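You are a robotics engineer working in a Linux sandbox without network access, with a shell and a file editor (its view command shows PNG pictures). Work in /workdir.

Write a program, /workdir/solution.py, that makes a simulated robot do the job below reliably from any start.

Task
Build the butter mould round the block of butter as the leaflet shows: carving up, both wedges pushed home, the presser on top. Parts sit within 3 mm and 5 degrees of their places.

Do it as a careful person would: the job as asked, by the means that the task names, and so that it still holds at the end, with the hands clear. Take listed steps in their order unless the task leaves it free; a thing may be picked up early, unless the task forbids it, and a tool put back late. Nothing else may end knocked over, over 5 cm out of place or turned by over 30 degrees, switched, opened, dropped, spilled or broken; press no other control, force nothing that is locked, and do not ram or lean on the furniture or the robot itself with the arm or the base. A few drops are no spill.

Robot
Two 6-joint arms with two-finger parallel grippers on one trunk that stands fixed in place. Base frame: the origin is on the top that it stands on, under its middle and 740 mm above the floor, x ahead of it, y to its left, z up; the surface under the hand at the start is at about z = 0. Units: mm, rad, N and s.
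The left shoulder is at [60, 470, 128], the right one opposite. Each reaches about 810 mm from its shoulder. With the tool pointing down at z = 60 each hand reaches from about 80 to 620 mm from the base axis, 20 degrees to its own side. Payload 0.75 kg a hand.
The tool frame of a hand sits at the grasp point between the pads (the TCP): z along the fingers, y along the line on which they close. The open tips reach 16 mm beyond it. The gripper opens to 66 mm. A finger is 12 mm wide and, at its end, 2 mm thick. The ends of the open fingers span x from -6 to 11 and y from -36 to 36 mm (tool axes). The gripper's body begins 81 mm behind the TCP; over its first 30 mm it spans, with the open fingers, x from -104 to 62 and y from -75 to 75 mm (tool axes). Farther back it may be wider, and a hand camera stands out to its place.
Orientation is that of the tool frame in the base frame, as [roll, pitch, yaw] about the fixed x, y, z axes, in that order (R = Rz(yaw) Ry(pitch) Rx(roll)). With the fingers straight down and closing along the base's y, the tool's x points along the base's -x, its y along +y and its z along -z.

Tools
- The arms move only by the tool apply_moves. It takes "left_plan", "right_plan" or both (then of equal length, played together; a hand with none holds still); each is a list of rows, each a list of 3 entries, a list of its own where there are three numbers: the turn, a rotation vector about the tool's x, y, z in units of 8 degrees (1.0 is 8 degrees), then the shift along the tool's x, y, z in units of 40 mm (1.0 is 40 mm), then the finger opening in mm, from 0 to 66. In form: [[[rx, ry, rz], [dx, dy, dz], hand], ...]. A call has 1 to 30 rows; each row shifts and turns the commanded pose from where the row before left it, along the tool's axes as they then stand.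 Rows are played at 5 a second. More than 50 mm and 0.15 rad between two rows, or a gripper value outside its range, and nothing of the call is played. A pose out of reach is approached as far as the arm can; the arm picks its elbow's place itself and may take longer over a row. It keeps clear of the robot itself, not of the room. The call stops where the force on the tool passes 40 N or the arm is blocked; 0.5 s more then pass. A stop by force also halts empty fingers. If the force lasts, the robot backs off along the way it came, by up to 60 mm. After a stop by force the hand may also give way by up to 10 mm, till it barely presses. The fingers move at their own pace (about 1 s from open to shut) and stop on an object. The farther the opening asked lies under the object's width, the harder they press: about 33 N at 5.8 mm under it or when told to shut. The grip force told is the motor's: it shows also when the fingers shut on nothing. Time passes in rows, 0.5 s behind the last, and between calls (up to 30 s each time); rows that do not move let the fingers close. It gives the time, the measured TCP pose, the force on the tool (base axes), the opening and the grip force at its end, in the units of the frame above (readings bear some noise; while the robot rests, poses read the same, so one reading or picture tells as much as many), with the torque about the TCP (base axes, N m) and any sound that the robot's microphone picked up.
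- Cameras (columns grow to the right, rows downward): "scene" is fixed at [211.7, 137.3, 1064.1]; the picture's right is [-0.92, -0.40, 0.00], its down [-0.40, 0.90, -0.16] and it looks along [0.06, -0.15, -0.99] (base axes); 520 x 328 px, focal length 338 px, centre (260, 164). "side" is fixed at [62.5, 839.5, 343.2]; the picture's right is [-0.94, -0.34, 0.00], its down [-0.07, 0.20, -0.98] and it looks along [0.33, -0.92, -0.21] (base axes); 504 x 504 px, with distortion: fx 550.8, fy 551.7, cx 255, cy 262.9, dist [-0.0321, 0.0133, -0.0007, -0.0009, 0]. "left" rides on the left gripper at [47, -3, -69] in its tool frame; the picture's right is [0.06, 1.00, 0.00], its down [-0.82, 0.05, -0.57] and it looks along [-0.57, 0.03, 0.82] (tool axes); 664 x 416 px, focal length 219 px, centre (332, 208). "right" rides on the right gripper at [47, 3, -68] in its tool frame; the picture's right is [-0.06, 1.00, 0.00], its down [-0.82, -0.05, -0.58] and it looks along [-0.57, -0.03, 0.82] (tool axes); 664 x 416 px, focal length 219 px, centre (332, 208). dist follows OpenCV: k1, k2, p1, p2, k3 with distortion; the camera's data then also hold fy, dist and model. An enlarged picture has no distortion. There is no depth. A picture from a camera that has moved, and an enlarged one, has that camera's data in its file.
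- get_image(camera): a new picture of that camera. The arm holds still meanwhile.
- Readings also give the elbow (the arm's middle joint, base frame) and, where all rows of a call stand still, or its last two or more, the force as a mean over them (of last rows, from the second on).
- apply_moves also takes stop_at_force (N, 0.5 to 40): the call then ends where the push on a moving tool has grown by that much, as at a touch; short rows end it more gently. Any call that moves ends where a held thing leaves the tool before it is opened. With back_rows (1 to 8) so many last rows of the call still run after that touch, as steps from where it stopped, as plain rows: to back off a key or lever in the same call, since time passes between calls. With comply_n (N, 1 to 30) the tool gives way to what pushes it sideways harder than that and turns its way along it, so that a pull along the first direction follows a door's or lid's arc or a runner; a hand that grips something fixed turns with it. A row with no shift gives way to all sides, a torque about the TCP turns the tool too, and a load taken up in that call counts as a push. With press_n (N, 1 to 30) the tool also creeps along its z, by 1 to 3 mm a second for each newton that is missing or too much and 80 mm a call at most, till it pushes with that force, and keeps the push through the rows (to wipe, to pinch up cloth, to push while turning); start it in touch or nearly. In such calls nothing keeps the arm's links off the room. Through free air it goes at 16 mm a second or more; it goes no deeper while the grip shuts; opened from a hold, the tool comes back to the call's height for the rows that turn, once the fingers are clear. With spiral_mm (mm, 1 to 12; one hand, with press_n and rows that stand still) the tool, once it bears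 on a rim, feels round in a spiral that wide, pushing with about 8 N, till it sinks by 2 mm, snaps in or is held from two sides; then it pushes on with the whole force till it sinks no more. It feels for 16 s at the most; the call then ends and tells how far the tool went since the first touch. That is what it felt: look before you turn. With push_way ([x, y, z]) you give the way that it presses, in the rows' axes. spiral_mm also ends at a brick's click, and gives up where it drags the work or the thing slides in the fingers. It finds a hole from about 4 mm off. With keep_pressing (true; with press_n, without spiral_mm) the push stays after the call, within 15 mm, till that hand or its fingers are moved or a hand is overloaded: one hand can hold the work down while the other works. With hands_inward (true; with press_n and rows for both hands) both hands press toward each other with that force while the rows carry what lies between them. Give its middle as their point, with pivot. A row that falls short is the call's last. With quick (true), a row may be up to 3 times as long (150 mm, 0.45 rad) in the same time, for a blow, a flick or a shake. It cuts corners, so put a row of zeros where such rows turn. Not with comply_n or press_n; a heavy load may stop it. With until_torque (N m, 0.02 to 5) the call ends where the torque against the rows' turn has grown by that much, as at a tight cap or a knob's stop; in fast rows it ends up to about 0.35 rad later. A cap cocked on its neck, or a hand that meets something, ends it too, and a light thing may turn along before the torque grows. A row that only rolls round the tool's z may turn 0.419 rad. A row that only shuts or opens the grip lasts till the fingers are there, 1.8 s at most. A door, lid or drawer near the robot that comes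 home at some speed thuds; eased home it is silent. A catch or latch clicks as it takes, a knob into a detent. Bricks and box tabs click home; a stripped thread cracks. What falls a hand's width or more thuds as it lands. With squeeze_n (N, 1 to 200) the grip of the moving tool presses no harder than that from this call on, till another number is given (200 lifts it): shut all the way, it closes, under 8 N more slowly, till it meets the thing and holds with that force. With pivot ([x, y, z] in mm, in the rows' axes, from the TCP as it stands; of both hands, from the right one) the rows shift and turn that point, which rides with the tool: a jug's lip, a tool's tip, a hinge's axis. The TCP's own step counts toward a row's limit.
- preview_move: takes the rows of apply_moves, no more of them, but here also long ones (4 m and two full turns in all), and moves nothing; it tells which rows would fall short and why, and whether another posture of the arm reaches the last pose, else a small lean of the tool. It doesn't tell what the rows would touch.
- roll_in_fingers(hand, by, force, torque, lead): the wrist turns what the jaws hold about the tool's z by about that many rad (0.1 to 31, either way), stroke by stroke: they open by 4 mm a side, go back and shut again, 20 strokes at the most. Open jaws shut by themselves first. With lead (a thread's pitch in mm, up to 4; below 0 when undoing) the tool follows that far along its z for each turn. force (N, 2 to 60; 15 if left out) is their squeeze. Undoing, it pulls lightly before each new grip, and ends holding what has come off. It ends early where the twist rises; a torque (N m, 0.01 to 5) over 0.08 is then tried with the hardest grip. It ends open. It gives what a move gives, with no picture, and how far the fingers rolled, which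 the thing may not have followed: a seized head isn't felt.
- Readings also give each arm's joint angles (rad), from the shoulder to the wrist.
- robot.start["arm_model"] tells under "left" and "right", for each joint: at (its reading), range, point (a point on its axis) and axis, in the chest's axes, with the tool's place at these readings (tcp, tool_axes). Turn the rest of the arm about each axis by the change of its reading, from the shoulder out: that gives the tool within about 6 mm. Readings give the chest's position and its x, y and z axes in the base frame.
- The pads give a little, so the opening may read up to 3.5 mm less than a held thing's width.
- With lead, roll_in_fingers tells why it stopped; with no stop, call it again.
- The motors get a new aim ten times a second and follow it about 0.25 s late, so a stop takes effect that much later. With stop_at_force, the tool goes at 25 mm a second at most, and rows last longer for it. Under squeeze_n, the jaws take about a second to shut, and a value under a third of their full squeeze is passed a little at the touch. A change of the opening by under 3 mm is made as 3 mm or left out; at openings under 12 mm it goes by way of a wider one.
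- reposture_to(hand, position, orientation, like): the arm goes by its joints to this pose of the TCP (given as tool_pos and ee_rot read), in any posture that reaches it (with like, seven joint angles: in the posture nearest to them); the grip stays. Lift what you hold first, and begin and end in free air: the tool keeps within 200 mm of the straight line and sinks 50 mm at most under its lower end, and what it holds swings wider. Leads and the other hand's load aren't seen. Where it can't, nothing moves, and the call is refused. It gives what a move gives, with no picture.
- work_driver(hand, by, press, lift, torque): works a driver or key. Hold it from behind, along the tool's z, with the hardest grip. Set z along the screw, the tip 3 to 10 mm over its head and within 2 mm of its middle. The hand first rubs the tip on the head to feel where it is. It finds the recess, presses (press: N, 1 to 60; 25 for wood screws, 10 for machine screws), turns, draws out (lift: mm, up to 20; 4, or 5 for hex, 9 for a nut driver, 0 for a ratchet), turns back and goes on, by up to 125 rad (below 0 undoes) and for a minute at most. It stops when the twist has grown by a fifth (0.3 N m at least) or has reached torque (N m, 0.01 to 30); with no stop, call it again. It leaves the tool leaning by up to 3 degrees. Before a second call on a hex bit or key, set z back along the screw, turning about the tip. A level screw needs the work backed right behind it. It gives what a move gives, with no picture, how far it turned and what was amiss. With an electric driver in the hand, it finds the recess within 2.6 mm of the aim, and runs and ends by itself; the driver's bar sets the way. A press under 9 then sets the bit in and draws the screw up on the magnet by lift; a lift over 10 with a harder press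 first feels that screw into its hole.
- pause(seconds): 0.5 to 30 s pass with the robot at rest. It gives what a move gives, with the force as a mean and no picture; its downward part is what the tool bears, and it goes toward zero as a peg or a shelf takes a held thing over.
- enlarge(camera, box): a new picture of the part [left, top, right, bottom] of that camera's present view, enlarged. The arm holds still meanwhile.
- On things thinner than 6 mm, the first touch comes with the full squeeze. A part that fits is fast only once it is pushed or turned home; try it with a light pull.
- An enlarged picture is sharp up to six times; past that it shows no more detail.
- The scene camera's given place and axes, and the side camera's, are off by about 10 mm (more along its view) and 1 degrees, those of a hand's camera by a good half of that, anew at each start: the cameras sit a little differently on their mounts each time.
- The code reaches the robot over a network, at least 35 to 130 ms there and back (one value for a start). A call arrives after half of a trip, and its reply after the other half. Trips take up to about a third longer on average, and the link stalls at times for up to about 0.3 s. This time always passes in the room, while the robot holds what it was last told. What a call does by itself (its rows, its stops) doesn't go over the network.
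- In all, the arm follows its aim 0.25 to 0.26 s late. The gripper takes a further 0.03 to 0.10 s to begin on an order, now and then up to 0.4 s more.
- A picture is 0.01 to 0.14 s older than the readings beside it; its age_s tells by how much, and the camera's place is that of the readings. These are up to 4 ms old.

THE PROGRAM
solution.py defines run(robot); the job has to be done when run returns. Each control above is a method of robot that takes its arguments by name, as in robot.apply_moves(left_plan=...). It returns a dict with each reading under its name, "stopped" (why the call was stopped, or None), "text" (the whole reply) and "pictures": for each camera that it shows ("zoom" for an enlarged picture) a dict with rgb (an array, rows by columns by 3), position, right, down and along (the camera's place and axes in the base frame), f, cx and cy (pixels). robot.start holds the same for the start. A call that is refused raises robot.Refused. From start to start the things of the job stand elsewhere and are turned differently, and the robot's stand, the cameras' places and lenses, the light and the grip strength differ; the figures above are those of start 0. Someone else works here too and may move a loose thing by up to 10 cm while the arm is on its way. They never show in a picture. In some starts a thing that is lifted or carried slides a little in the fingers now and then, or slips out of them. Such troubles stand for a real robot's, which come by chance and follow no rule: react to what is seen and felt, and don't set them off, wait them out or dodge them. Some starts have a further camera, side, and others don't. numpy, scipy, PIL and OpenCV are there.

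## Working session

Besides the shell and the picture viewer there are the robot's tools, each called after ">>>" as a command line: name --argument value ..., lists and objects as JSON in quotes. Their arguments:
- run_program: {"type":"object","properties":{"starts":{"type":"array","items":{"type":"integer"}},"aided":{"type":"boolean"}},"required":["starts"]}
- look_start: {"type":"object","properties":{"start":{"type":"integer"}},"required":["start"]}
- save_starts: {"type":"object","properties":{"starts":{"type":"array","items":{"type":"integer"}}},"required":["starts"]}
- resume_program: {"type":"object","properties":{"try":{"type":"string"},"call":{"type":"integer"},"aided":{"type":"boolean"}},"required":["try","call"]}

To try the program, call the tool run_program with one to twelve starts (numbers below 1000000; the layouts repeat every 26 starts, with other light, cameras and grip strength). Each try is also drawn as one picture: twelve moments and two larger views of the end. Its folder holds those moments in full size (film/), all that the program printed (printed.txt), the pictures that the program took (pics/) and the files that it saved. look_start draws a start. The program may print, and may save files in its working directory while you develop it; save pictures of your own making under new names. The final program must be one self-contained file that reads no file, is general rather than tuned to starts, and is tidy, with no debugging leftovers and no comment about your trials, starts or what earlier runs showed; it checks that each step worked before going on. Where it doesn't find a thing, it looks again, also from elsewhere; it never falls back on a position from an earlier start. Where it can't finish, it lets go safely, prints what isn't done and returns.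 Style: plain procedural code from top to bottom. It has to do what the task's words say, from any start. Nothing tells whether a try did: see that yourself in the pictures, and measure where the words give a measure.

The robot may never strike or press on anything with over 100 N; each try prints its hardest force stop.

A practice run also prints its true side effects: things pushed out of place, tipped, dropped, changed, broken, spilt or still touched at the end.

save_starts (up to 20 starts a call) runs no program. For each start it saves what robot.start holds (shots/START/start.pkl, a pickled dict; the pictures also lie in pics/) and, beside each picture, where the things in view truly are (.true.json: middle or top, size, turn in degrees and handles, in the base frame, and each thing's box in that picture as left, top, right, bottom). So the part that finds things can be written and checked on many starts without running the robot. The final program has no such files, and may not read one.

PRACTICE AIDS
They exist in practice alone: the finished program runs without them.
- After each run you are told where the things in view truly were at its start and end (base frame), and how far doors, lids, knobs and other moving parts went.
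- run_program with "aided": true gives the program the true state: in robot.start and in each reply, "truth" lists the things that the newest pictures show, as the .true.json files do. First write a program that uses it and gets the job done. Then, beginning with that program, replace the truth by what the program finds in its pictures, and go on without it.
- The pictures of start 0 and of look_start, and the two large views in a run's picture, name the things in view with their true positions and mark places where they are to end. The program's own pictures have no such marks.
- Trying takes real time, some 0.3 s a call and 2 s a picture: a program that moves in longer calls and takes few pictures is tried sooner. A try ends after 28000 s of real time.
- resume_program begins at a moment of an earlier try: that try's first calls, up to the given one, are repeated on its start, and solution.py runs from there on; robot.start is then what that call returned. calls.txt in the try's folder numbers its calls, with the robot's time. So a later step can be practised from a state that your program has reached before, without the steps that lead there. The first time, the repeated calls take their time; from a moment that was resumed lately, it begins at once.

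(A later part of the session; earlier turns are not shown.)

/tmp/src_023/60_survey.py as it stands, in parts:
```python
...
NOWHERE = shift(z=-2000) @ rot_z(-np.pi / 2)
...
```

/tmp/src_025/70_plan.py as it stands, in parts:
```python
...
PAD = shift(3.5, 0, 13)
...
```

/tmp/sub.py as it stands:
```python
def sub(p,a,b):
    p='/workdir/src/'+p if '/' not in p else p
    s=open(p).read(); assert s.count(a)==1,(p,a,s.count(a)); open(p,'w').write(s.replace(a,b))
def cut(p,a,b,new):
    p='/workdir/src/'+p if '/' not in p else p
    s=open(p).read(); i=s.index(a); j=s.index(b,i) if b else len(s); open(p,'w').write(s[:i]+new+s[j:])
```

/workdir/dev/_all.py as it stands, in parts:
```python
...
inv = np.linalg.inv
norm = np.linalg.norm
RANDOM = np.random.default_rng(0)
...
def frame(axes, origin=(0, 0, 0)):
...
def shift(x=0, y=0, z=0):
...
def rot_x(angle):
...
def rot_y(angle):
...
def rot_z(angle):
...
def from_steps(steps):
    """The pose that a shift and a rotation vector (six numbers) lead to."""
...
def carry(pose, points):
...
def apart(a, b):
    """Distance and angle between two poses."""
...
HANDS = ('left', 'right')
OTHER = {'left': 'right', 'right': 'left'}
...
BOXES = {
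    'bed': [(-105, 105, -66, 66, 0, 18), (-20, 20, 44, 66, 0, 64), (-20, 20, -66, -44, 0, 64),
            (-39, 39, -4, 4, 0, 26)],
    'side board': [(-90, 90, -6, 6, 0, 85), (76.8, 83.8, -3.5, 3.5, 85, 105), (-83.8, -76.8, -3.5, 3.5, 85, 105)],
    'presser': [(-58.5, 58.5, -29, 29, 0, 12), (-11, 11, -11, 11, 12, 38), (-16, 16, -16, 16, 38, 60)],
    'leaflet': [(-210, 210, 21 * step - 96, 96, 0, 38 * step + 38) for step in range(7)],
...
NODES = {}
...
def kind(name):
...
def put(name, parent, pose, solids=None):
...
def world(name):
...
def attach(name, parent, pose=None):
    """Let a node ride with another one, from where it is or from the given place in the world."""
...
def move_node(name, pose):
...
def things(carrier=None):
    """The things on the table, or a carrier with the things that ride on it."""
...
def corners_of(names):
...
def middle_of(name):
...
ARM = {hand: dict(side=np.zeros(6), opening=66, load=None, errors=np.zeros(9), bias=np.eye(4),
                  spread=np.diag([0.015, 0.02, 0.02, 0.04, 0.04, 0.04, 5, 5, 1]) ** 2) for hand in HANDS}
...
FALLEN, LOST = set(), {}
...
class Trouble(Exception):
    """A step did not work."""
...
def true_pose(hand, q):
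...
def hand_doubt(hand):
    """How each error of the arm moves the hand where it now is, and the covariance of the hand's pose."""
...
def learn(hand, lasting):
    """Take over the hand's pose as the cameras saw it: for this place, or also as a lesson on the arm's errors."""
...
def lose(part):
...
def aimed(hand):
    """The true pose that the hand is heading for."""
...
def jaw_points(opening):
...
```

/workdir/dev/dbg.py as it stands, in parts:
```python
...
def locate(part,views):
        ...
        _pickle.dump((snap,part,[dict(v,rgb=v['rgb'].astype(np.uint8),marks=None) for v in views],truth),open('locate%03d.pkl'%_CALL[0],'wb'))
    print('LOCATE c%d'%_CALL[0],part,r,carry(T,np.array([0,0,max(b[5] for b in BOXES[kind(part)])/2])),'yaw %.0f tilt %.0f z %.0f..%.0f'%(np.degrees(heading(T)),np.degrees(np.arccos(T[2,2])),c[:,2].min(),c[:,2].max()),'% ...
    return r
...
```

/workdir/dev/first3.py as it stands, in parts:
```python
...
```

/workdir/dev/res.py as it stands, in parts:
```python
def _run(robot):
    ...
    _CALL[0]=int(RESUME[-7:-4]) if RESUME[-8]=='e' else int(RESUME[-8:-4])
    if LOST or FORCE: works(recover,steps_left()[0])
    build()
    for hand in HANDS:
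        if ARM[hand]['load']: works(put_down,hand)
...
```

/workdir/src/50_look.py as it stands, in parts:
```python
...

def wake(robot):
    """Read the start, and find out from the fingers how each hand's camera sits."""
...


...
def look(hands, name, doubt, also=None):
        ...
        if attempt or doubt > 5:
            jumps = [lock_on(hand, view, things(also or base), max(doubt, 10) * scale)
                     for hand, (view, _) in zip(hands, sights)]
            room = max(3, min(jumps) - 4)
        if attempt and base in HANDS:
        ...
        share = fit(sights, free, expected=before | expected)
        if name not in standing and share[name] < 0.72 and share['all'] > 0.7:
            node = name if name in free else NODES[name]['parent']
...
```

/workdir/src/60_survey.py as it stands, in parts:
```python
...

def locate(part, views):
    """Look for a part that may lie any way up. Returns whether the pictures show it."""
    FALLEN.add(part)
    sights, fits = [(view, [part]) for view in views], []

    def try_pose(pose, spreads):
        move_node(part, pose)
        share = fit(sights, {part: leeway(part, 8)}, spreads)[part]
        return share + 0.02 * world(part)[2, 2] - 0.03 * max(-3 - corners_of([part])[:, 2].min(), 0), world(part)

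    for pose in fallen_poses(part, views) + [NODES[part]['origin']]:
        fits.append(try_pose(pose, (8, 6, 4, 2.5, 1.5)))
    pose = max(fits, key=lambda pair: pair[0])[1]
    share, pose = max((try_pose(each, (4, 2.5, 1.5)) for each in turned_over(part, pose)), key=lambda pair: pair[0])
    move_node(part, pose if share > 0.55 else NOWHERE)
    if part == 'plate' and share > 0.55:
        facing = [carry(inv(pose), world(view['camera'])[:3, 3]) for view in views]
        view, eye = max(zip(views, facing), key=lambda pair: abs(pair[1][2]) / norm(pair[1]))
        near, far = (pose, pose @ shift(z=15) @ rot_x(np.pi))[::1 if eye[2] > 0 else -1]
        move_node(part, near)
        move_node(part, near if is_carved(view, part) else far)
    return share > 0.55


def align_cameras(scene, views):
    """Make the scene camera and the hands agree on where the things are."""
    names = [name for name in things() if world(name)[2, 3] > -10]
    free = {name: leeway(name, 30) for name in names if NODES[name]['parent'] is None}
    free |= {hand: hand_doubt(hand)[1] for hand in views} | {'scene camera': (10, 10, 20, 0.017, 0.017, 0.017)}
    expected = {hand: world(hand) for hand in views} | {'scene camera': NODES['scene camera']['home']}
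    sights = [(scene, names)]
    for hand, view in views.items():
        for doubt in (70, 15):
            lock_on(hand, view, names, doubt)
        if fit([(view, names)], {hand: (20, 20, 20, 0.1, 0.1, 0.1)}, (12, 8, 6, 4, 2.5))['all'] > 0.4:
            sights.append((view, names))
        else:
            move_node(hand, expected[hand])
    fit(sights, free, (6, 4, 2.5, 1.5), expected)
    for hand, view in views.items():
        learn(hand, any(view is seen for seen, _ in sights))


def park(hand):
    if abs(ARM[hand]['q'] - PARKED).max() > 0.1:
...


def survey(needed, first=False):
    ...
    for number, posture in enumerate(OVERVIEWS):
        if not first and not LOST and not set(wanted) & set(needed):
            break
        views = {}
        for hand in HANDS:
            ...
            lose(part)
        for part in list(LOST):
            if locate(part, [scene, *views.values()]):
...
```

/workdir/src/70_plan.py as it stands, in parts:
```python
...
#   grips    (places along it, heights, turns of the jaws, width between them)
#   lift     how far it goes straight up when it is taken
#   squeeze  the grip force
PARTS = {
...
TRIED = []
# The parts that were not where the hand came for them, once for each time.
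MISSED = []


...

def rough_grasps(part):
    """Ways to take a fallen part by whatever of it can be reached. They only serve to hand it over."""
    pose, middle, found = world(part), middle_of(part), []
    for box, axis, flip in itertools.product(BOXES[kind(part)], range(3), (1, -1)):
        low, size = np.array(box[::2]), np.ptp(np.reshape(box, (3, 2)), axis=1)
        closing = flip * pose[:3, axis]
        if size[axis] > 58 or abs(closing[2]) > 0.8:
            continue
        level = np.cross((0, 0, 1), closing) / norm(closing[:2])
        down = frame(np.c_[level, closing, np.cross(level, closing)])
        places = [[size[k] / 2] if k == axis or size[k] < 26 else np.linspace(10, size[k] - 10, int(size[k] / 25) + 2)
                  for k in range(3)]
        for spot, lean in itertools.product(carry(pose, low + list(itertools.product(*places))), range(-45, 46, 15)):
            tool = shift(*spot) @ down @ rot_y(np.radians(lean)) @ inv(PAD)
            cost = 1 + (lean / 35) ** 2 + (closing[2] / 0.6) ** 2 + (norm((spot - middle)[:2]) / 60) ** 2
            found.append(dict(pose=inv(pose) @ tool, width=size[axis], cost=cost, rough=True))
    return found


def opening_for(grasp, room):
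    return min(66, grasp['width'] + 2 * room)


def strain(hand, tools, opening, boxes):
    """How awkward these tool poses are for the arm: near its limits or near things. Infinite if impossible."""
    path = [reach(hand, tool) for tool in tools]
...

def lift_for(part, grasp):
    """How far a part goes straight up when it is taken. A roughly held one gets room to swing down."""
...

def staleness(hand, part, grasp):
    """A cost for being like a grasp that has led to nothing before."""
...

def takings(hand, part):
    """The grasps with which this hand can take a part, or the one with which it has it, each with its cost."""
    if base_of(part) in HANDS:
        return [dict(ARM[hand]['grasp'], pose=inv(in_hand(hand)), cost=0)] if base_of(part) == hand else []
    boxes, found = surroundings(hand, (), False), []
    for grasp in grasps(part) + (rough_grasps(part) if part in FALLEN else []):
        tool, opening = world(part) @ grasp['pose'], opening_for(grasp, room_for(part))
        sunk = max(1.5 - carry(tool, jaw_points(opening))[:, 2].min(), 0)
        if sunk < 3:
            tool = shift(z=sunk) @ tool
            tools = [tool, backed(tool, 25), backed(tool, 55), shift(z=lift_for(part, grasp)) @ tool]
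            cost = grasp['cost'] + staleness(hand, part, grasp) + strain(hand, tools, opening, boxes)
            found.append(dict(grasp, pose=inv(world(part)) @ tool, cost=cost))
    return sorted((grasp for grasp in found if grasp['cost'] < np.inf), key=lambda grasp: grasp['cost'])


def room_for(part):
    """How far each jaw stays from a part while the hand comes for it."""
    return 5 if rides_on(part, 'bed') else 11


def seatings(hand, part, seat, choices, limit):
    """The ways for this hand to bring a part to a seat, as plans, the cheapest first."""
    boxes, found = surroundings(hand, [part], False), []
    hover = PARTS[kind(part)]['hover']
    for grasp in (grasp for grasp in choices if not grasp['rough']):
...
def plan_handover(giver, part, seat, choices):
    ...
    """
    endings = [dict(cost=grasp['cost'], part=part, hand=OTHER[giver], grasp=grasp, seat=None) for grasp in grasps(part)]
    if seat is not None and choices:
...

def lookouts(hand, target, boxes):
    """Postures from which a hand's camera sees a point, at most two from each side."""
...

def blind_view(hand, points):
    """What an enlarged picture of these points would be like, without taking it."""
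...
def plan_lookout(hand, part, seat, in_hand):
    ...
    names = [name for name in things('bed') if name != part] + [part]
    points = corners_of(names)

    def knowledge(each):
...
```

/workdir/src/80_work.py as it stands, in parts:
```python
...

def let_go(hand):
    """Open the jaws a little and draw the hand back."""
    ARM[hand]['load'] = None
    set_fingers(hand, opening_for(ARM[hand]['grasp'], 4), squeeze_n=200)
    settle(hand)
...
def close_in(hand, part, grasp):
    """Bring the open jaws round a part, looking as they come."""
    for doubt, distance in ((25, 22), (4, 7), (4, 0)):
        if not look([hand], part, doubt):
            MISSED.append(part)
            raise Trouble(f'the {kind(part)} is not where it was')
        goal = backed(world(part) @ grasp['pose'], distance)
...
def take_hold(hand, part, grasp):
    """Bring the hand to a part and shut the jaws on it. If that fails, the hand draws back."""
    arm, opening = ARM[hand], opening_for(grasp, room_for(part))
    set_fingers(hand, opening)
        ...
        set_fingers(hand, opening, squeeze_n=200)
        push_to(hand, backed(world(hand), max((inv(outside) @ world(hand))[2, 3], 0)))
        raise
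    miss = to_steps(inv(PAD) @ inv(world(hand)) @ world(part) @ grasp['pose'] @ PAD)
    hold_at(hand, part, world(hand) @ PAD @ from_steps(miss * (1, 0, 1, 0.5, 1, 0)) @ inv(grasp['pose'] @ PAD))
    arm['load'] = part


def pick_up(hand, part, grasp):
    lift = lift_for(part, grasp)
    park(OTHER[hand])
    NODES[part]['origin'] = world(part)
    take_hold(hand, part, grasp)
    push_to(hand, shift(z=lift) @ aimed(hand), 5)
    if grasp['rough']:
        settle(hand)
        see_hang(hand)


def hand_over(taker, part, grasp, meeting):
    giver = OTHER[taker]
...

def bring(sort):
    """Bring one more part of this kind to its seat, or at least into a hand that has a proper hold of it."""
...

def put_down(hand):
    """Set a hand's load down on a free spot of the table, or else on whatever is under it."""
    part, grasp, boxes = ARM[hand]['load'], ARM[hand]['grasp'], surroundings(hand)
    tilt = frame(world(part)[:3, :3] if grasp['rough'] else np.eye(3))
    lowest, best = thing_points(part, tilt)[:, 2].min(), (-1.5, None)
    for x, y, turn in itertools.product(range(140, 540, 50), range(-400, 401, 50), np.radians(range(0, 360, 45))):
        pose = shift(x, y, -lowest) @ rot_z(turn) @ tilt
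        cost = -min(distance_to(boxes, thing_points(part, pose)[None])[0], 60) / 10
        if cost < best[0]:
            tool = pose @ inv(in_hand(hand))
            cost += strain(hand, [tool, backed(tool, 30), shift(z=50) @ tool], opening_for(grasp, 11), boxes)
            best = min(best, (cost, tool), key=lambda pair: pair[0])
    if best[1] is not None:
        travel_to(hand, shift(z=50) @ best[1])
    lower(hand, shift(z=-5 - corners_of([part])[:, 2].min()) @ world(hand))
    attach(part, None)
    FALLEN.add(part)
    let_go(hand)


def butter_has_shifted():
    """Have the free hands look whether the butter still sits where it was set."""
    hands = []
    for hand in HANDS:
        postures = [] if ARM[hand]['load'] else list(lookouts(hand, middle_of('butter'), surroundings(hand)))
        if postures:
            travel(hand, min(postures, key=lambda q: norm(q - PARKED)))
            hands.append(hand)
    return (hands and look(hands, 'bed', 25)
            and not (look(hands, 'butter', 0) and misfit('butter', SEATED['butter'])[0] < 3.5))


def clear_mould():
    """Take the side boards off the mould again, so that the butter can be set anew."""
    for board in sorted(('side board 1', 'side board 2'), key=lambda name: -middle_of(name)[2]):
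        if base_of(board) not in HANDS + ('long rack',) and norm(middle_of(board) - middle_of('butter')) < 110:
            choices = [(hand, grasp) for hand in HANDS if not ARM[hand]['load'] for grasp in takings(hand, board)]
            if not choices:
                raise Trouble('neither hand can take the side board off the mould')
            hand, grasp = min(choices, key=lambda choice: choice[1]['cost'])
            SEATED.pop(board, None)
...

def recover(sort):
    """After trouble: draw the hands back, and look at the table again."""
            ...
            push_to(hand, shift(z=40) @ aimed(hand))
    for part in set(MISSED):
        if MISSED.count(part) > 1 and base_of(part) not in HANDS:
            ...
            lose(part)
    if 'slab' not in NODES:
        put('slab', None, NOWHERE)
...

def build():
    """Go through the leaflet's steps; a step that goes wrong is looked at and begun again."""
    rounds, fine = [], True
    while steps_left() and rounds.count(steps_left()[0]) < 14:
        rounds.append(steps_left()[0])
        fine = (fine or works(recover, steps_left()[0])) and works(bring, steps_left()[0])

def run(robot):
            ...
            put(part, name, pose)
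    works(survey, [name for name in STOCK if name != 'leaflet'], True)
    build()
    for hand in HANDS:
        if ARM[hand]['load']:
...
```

```bash
cd /workdir; cp -r src /tmp/src_030; cat > /tmp/e1.py <<'EOF'
exec(open('/tmp/sub.py').read())
# ---- plan
sub('70_plan.py',"#   lift     how far it goes straight up when it is taken\n","")
s=open('/workdir/src/70_plan.py').read()
import re
s=re.sub(r' lift=\d+,','',s); open('/workdir/src/70_plan.py','w').write(s)
sub('70_plan.py',"""# The parts that were not where the hand came for them, once for each time.
MISSED = []
""","")
cut('70_plan.py','def rough_grasps','def strain','''def rough_grasps(part):
    """Ways to take a fallen part by whatever of it can be reached, to hand it over or to set it down anew."""
    pose, middle, found = world(part), middle_of(part), []
    for box, axis, flip in itertools.product(BOXES[kind(part)], range(3), (1, -1)):
        low, size = np.array(box[::2]), np.ptp(np.reshape(box, (3, 2)), axis=1)
        closing = flip * pose[:3, axis]
        if size[axis] > 58 or abs(closing[2]) > 0.8:
            continue
        level = np.cross((0, 0, 1), closing) / norm(closing[:2])
        down = frame(np.c_[level, closing, np.cross(level, closing)])
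        places = [[size[k] / 2] if k == axis or size[k] < 26 else np.linspace(10, size[k] - 10, int(size[k] / 55) * 2 + 3)
                  for k in range(3)]
        for spot, lean in itertools.product(carry(pose, low + list(itertools.product(*places))), range(-45, 46, 15)):
            tool = shift(*spot) @ down @ rot_y(np.radians(lean)) @ inv(PAD)
            lever = norm((spot - middle)[:2]) / (10 if part == 'butter' else 60)
            found.append(dict(pose=inv(pose) @ tool, width=size[axis], rough=True,
                              cost=1 + (lean / 35) ** 2 + (closing[2] / 0.6) ** 2 + lever ** 2))
    return found


def opening_for(grasp, room):
    return min(66, grasp['width'] + 2 * room)


''')
cut('70_plan.py','def lift_for','def staleness','''def lift_for(part):
    """How far a part has to go straight up to be clear of the things round it."""
    heights = np.arange(25, 150, 5)
    lifted = thing_points(part, world(part)) + np.outer(heights, (0, 0, 1))[:, None]
    room = distance_to(thing_boxes(name for name in things() if name != part), lifted)
    return heights[np.argmax(room > min(17, room.max() - 1))]


''')
cut('70_plan.py','def takings','def seatings','''def takings(hand, part):
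    """The grasps with which this hand can take a part, or the one with which it has it, the cheapest first.

    room is how far each jaw stays from the part on the way in. A roughly held part is lifted till it can swing down.
    """
    if base_of(part) in HANDS:
        return [dict(ARM[hand]['grasp'], pose=inv(in_hand(hand)), cost=0)] if base_of(part) == hand else []
    boxes, clear, found = surroundings(hand, (), False), lift_for(part), []
    for grasp in grasps(part) + (rough_grasps(part) if part in FALLEN else []):
        for room in (11, 5):
            tool, opening, lift = world(part) @ grasp['pose'], opening_for(grasp, room), clear
            if grasp['rough']:
                lift = max(lift, norm(corners_of([part]) - tool[:3, 3], axis=1).max() + 30)
            sunk = max(1.5 - carry(tool, jaw_points(opening))[:, 2].min(), 0)
            tool = shift(z=sunk) @ tool
            tools = [tool, backed(tool, 25), backed(tool, 55), shift(z=lift) @ tool]
            cost = strain(hand, tools, opening, boxes) if sunk < 3 else np.inf
            if cost < np.inf:
                cost += grasp['cost'] + staleness(hand, part, grasp) + (11 - room) / 3
                found.append(dict(grasp, pose=inv(world(part)) @ tool, cost=cost, room=room, lift=lift))
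                break
    return sorted(found, key=lambda grasp: grasp['cost'])


''')
# move lookouts to the looking section
s=open('/workdir/src/70_plan.py').read(); i=s.index('def lookouts'); j=s.index('def blind_view'); lookouts=s[i:j]
open('/workdir/src/70_plan.py','w').write(s[:i]+s[j:])
sub('50_look.py','def wake(robot):',lookouts+'def wake(robot):')
# ---- look
sub('50_look.py',"""    points = corners_of(names)
    if base""","""    points, landmarks = corners_of(names), things(also) if also and base in HANDS else list(names)
    if base""")
sub('50_look.py',"""            jumps = [lock_on(hand, view, things(also or base), max(doubt, 10) * scale)
                     for hand, (view, _) in zip(hands, sights)]
""","""            jumps = [lock_on(hand, view, landmarks, max(doubt, 10) * scale) for hand, (view, _) in zip(hands, sights)]
""")
sub('50_look.py',"if name not in standing and share[name] < 0.72 and share['all'] > 0.7:","if (name in FALLEN or name not in standing) and share[name] < 0.72 and share['all'] > 0.7:")
# ---- survey
cut('60_survey.py','def locate','def align_cameras','''def locate(part, views):
    """Look for a part that may lie any way up, and put it at the likeliest pose. Returns the share of its edges found."""
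    FALLEN.add(part)
    sights, guesses = [(view, [part]) for view in views], [world(part), NODES[part]['origin']]

    def try_pose(pose, spreads):
        move_node(part, pose)
        share = fit(sights, {part: leeway(part, 8)}, spreads)[part]
        return share + 0.02 * world(part)[2, 2] - 0.03 * max(-3 - corners_of([part])[:, 2].min(), 0), world(part)

    move_node(part, NOWHERE)
    fits = [try_pose(pose, (8, 6, 4, 2.5, 1.5)) for pose in fallen_poses(part, views) + guesses]
    pose = max(fits, key=lambda pair: pair[0])[1]
    share, pose = max((try_pose(each, (4, 2.5, 1.5)) for each in turned_over(part, pose)), key=lambda pair: pair[0])
    move_node(part, pose)
    if part == 'plate':
        facing = [carry(inv(pose), world(view['camera'])[:3, 3]) for view in views]
        view, eye = max(zip(views, facing), key=lambda pair: abs(pair[1][2]) / norm(pair[1]) ** 2)
        near, far = (pose, pose @ shift(z=15) @ rot_x(np.pi))[::1 if eye[2] > 0 else -1]
        move_node(part, near)
        move_node(part, near if is_carved(view, part) else far)
    return share


def in_sight():
    """The things whose places are known."""
    return [name for name in things() if world(name)[2, 3] > -500 and name not in LOST]


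def get_bearings(hand, view):
    """Fit a hand's pose to a wide picture of the table. Returns whether that worked."""
    former = world(hand)
    for doubt in (70, 15):
        lock_on(hand, view, in_sight(), doubt)
    if fit([(view, in_sight())], {hand: (20, 20, 20, 0.1, 0.1, 0.1)}, (12, 8, 6, 4, 2.5))['all'] > 0.4:
        return True
    move_node(hand, former)
    return False


def close_views(part):
    """Pictures of a part from nearby, from sides as different as the free hands can get to."""
    target, ways, views = middle_of(part), [np.array([0, 0, 1])], []
    boxes = thing_boxes(in_sight())

    def way_to(hand, q):
        way = true_pose(hand, q)[:3, 3] - target
        return way / norm(way)

    def worth(option):
        way = way_to(*option)
        hidden = distance_to(boxes, target + np.outer(range(30, 250, 10), way)[None])[0] < 0
        return norm(way - ways, axis=1).min() - hidden + RANDOM.normal(0, 0.05)

    for _ in range(3):
        options = [(hand, q) for hand in HANDS if not ARM[hand]['load']
                   for q in lookouts(hand, target, surroundings(hand))]
        if options:
            hand, q = max(options, key=worth)
            ways.append(way_to(hand, q))
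            travel(hand, q)
            view = panorama(hand, 2)
            if get_bearings(hand, view):
                views.append(dict(view, camera=f'viewpoint {len(views)}'))
                put(views[-1]['camera'], None, world(view['camera']))
            park(hand)
    return views


''')
cut('60_survey.py','def align_cameras','def park','''def align_cameras(scene, views):
    """Make the scene camera and the hands agree on where the things are."""
    free = {name: leeway(name, 30) for name in in_sight() if NODES[name]['parent'] is None}
    free |= {hand: hand_doubt(hand)[1] for hand in views} | {'scene camera': (10, 10, 20, 0.017, 0.017, 0.017)}
    expected = {hand: world(hand) for hand in views} | {'scene camera': NODES['scene camera']['home']}
    seen = {hand: view for hand, view in views.items() if get_bearings(hand, view)}
    fit([(view, in_sight()) for view in (scene, *seen.values())], free, (6, 4, 2.5, 1.5), expected)
    for hand in views:
        learn(hand, hand in seen)


''')
cut('60_survey.py',"        for part in list(LOST):",None,'''        guessed = [part for part in LOST if locate(part, [scene, *views.values()]) > 0.4]
        for part in list(LOST):
            if part in guessed and locate(part, [scene, *close_views(part)]) > 0.55:
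                del LOST[part]
            else:
                move_node(part, NOWHERE)
        first = False
    missing = [kind(name) for name in needed if name not in in_sight() and base_of(name) not in HANDS]
    if missing:
        raise Trouble('cannot find the ' + ', the '.join(missing))
''')
sub('60_survey.py',"""        if not first and not LOST and not set(wanted) & set(needed):
            break
""","""        if not first and not LOST and not set(wanted) & set(needed):
            break
""")
# ---- work
sub('80_work.py','''    for doubt, distance in ((25, 22), (4, 7), (4, 0)):
        if not look([hand], part, doubt):
            MISSED.append(part)
''','''    points = thing_points(part, world(part))[None]
    under = [name for name in ('bed', 'long rack', 'short rack', 'wedge rack')
             if part in FALLEN and base_of(part) == part and distance_to(thing_boxes([name]), points)[0] < 20]
    for doubt, distance in ((25, 22), (4, 7), (4, 0)):
        if not look([hand], part, doubt, *under[:1]):
''')
sub('80_work.py',"opening_for(grasp, room_for(part))","opening_for(grasp, grasp.get('room', 11))")
sub('80_work.py',"""        push_to(hand, backed(world(hand), max((inv(outside) @ world(hand))[2, 3], 0)))
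        raise
""","""        push_to(hand, backed(world(hand), max((inv(outside) @ world(hand))[2, 3], 0)))
        raise
""")
cut('80_work.py','def pick_up','def hand_over','''def pick_up(hand, part, grasp):
    park(OTHER[hand])
    NODES[part]['origin'] = world(part)
    take_hold(hand, part, grasp)
    push_to(hand, shift(z=grasp['lift']) @ aimed(hand), 5)
    if grasp['rough']:
        settle(hand)
        see_hang(hand)


''')
cut('80_work.py','def bring(sort)','def butter_has_shifted','''def put_down(hand):
    """Set a hand's load down on a free spot of the table, as upright as it will go, so that it topples that way."""
    part, grasp, boxes = ARM[hand]['load'], ARM[hand]['grasp'], surroundings(hand)
    axes = world(part)[:3, :3]
    up = axes[:, 2] * (np.sign(axes[2, 2]) if part == 'butter' else 1)
    righting, best = Rotation.align_vectors([(0, 0, 1)], [up])[0].as_rotvec(), (-1.5, None)
    for share in (0,) if by_pin(hand) else (1, 0.8, 0.6, 0):
        tilt = from_steps(np.r_[0, 0, 0, share * righting]) @ frame(axes)
        lowest = thing_points(part, tilt)[:, 2].min()
        for x, y, turn in itertools.product(range(140, 540, 50), range(-400, 401, 50), np.radians(range(0, 360, 45))):
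            pose = shift(x, y, -lowest) @ rot_z(turn) @ tilt
            cost = -min(distance_to(boxes, thing_points(part, pose)[None])[0], 70) / 10
            if cost < best[0]:
                tool, opening = pose @ inv(in_hand(hand)), opening_for(grasp, 11)
                if carry(tool, jaw_points(opening))[:, 2].min() > 1:
                    cost += strain(hand, [tool, backed(tool, 30), shift(z=50) @ tool], opening, boxes)
                    best = min(best, (cost, tool), key=lambda pair: pair[0])
        if best[1] is not None:
            travel_to(hand, shift(z=50) @ best[1])
            break
    lower(hand, shift(z=-3 - corners_of([part])[:, 2].min()) @ world(hand))
    attach(part, None)
    FALLEN.add(part)
    let_go(hand, 11)
    if share < 1:
        lose(part)


def take_aside(part):
    """Take a part from where it is and set it down on a free spot."""
    if base_of(part) not in HANDS:
        choices = [(hand, grasp) for hand in HANDS if not ARM[hand]['load'] for grasp in takings(hand, part)]
        if not choices:
            lose(part)
            raise Trouble(f'neither hand can take the {kind(part)}')
        hand, grasp = min(choices, key=lambda choice: choice[1]['cost'])
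        pick_up(hand, part, grasp)
    put_down(base_of(part))


def clear_mould():
    """Take the side boards off the mould again, so that the butter can be set anew."""
    for board in sorted(('side board 1', 'side board 2'), key=lambda name: -middle_of(name)[2]):
        if base_of(board) in HANDS or base_of(board) != 'long rack' and apart(world(board), world('bed'))[0] < 110:
            SEATED.pop(board, None)
            take_aside(board)


def bring(sort):
    """Bring one more part of this kind to its seat, or at least into a better position for that."""
    if sort == 'butter':
        clear_mould()
    parts = [name for name in NODES if kind(name) == sort and name not in SEATED]
    seats = [seat for seat in PARTS[sort]['seats']
             if all(norm(seat[:3, 3] - taken[:3, 3]) > 1 for taken in SEATED.values())]
    first = [name for name in parts if base_of(name) in HANDS + ('bed',)] or FALLEN.intersection(parts) or parts
    plan = plan_carry(first, seats)
    if not plan:
        take_aside(min(first))
        return
    hand, part = plan['hand'], plan['part']
    if base_of(part) not in HANDS:
        grasp = plan.get('giving', plan['grasp'])
        pick_up(OTHER[hand] if 'giving' in plan else hand, part, grasp)
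        if grasp['rough']:
            return
    if 'giving' in plan:
        hand_over(hand, part, plan['grasp'], plan['meeting'])
    if plan['seat'] is not None:
        set_in(hand, part, plan['seat'])


''')
s=open('/workdir/src/80_work.py').read(); i=s.rindex('def clear_mould'); j=s.index('def recover')
open('/workdir/src/80_work.py','w').write(s[:i]+s[j:])
sub('80_work.py','''def let_go(hand):
    """Open the jaws a little and draw the hand back."""
    ARM[hand]['load'] = None
    set_fingers(hand, opening_for(ARM[hand]['grasp'], 4), squeeze_n=200)''','''def let_go(hand, room=4):
    """Open the jaws a little and draw the hand back."""
    ARM[hand]['load'] = None
    set_fingers(hand, opening_for(ARM[hand]['grasp'], room), squeeze_n=200)''')
cut('80_work.py',"    for part in set(MISSED):","    if 'slab' not in NODES:","")
sub('80_work.py',"""        push_to(hand, backed(world(hand), max((inv(outside) @ world(hand))[2, 3], 0)))
        raise
""","""        push_to(hand, backed(world(hand), max((inv(outside) @ world(hand))[2, 3], 0)))
        if base_of(part) not in HANDS and (part in FALLEN or sum(part in each[:2] for each in TRIED) > 1):
            lose(part)
        raise
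""")
sub('80_work.py',"fine = (fine or works(recover","fine = (fine and not LOST or works(recover")
sub('70_plan.py',"""    endings = [dict(cost=grasp['cost'], part=part""","""    choices = [grasp for grasp in choices if part != 'butter' or not grasp['rough']]
    endings = [dict(cost=grasp['cost'], part=part""")
EOF
python3 /tmp/e1.py; ./build.sh dev/dbg.py; grep -n "room_for\|MISSED\|lift_for\|'lift'" src/* dev/dbg.py
```

```text
2146 solution.py
src/70_plan.py:103:def lift_for(part):
src/70_plan.py:123:    boxes, clear, found = surroundings(hand, (), False), lift_for(part), []
src/80_work.py:66:    push_to(hand, shift(z=grasp['lift']) @ aimed(hand), 5)
```

```bash
cd /workdir; cat > /tmp/e2.py <<'EOF'
exec(open('/tmp/sub.py').read())
sub('80_work.py','''def build():
    """Go through the leaflet's steps; a step that goes wrong is looked at and begun again."""
    rounds, fine = [], True
''','''def build(fine):
    """Go through the leaflet's steps; a step that goes wrong is looked at and begun again."""
    rounds = []
''')
sub('80_work.py','''    works(survey, [name for name in STOCK if name != 'leaflet'], True)
    build()
''','''    build(works(survey, [name for name in STOCK if name != 'leaflet'], True))
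''')
sub('/workdir/dev/res.py',"""    if LOST or FORCE: works(recover,steps_left()[0])
    build()
""","""    build(not FORCE)
""")
sub('/workdir/dev/dbg.py',"print('LOCATE c%d'%_CALL[0],part,r,","print('LOCATE c%d'%_CALL[0],part,'%.2f'%r,len(views),")
EOF
python3 /tmp/e2.py; ./build.sh dev/dbg.py dev/drop.py dev/first3.py
```

```text
2169 solution.py
```

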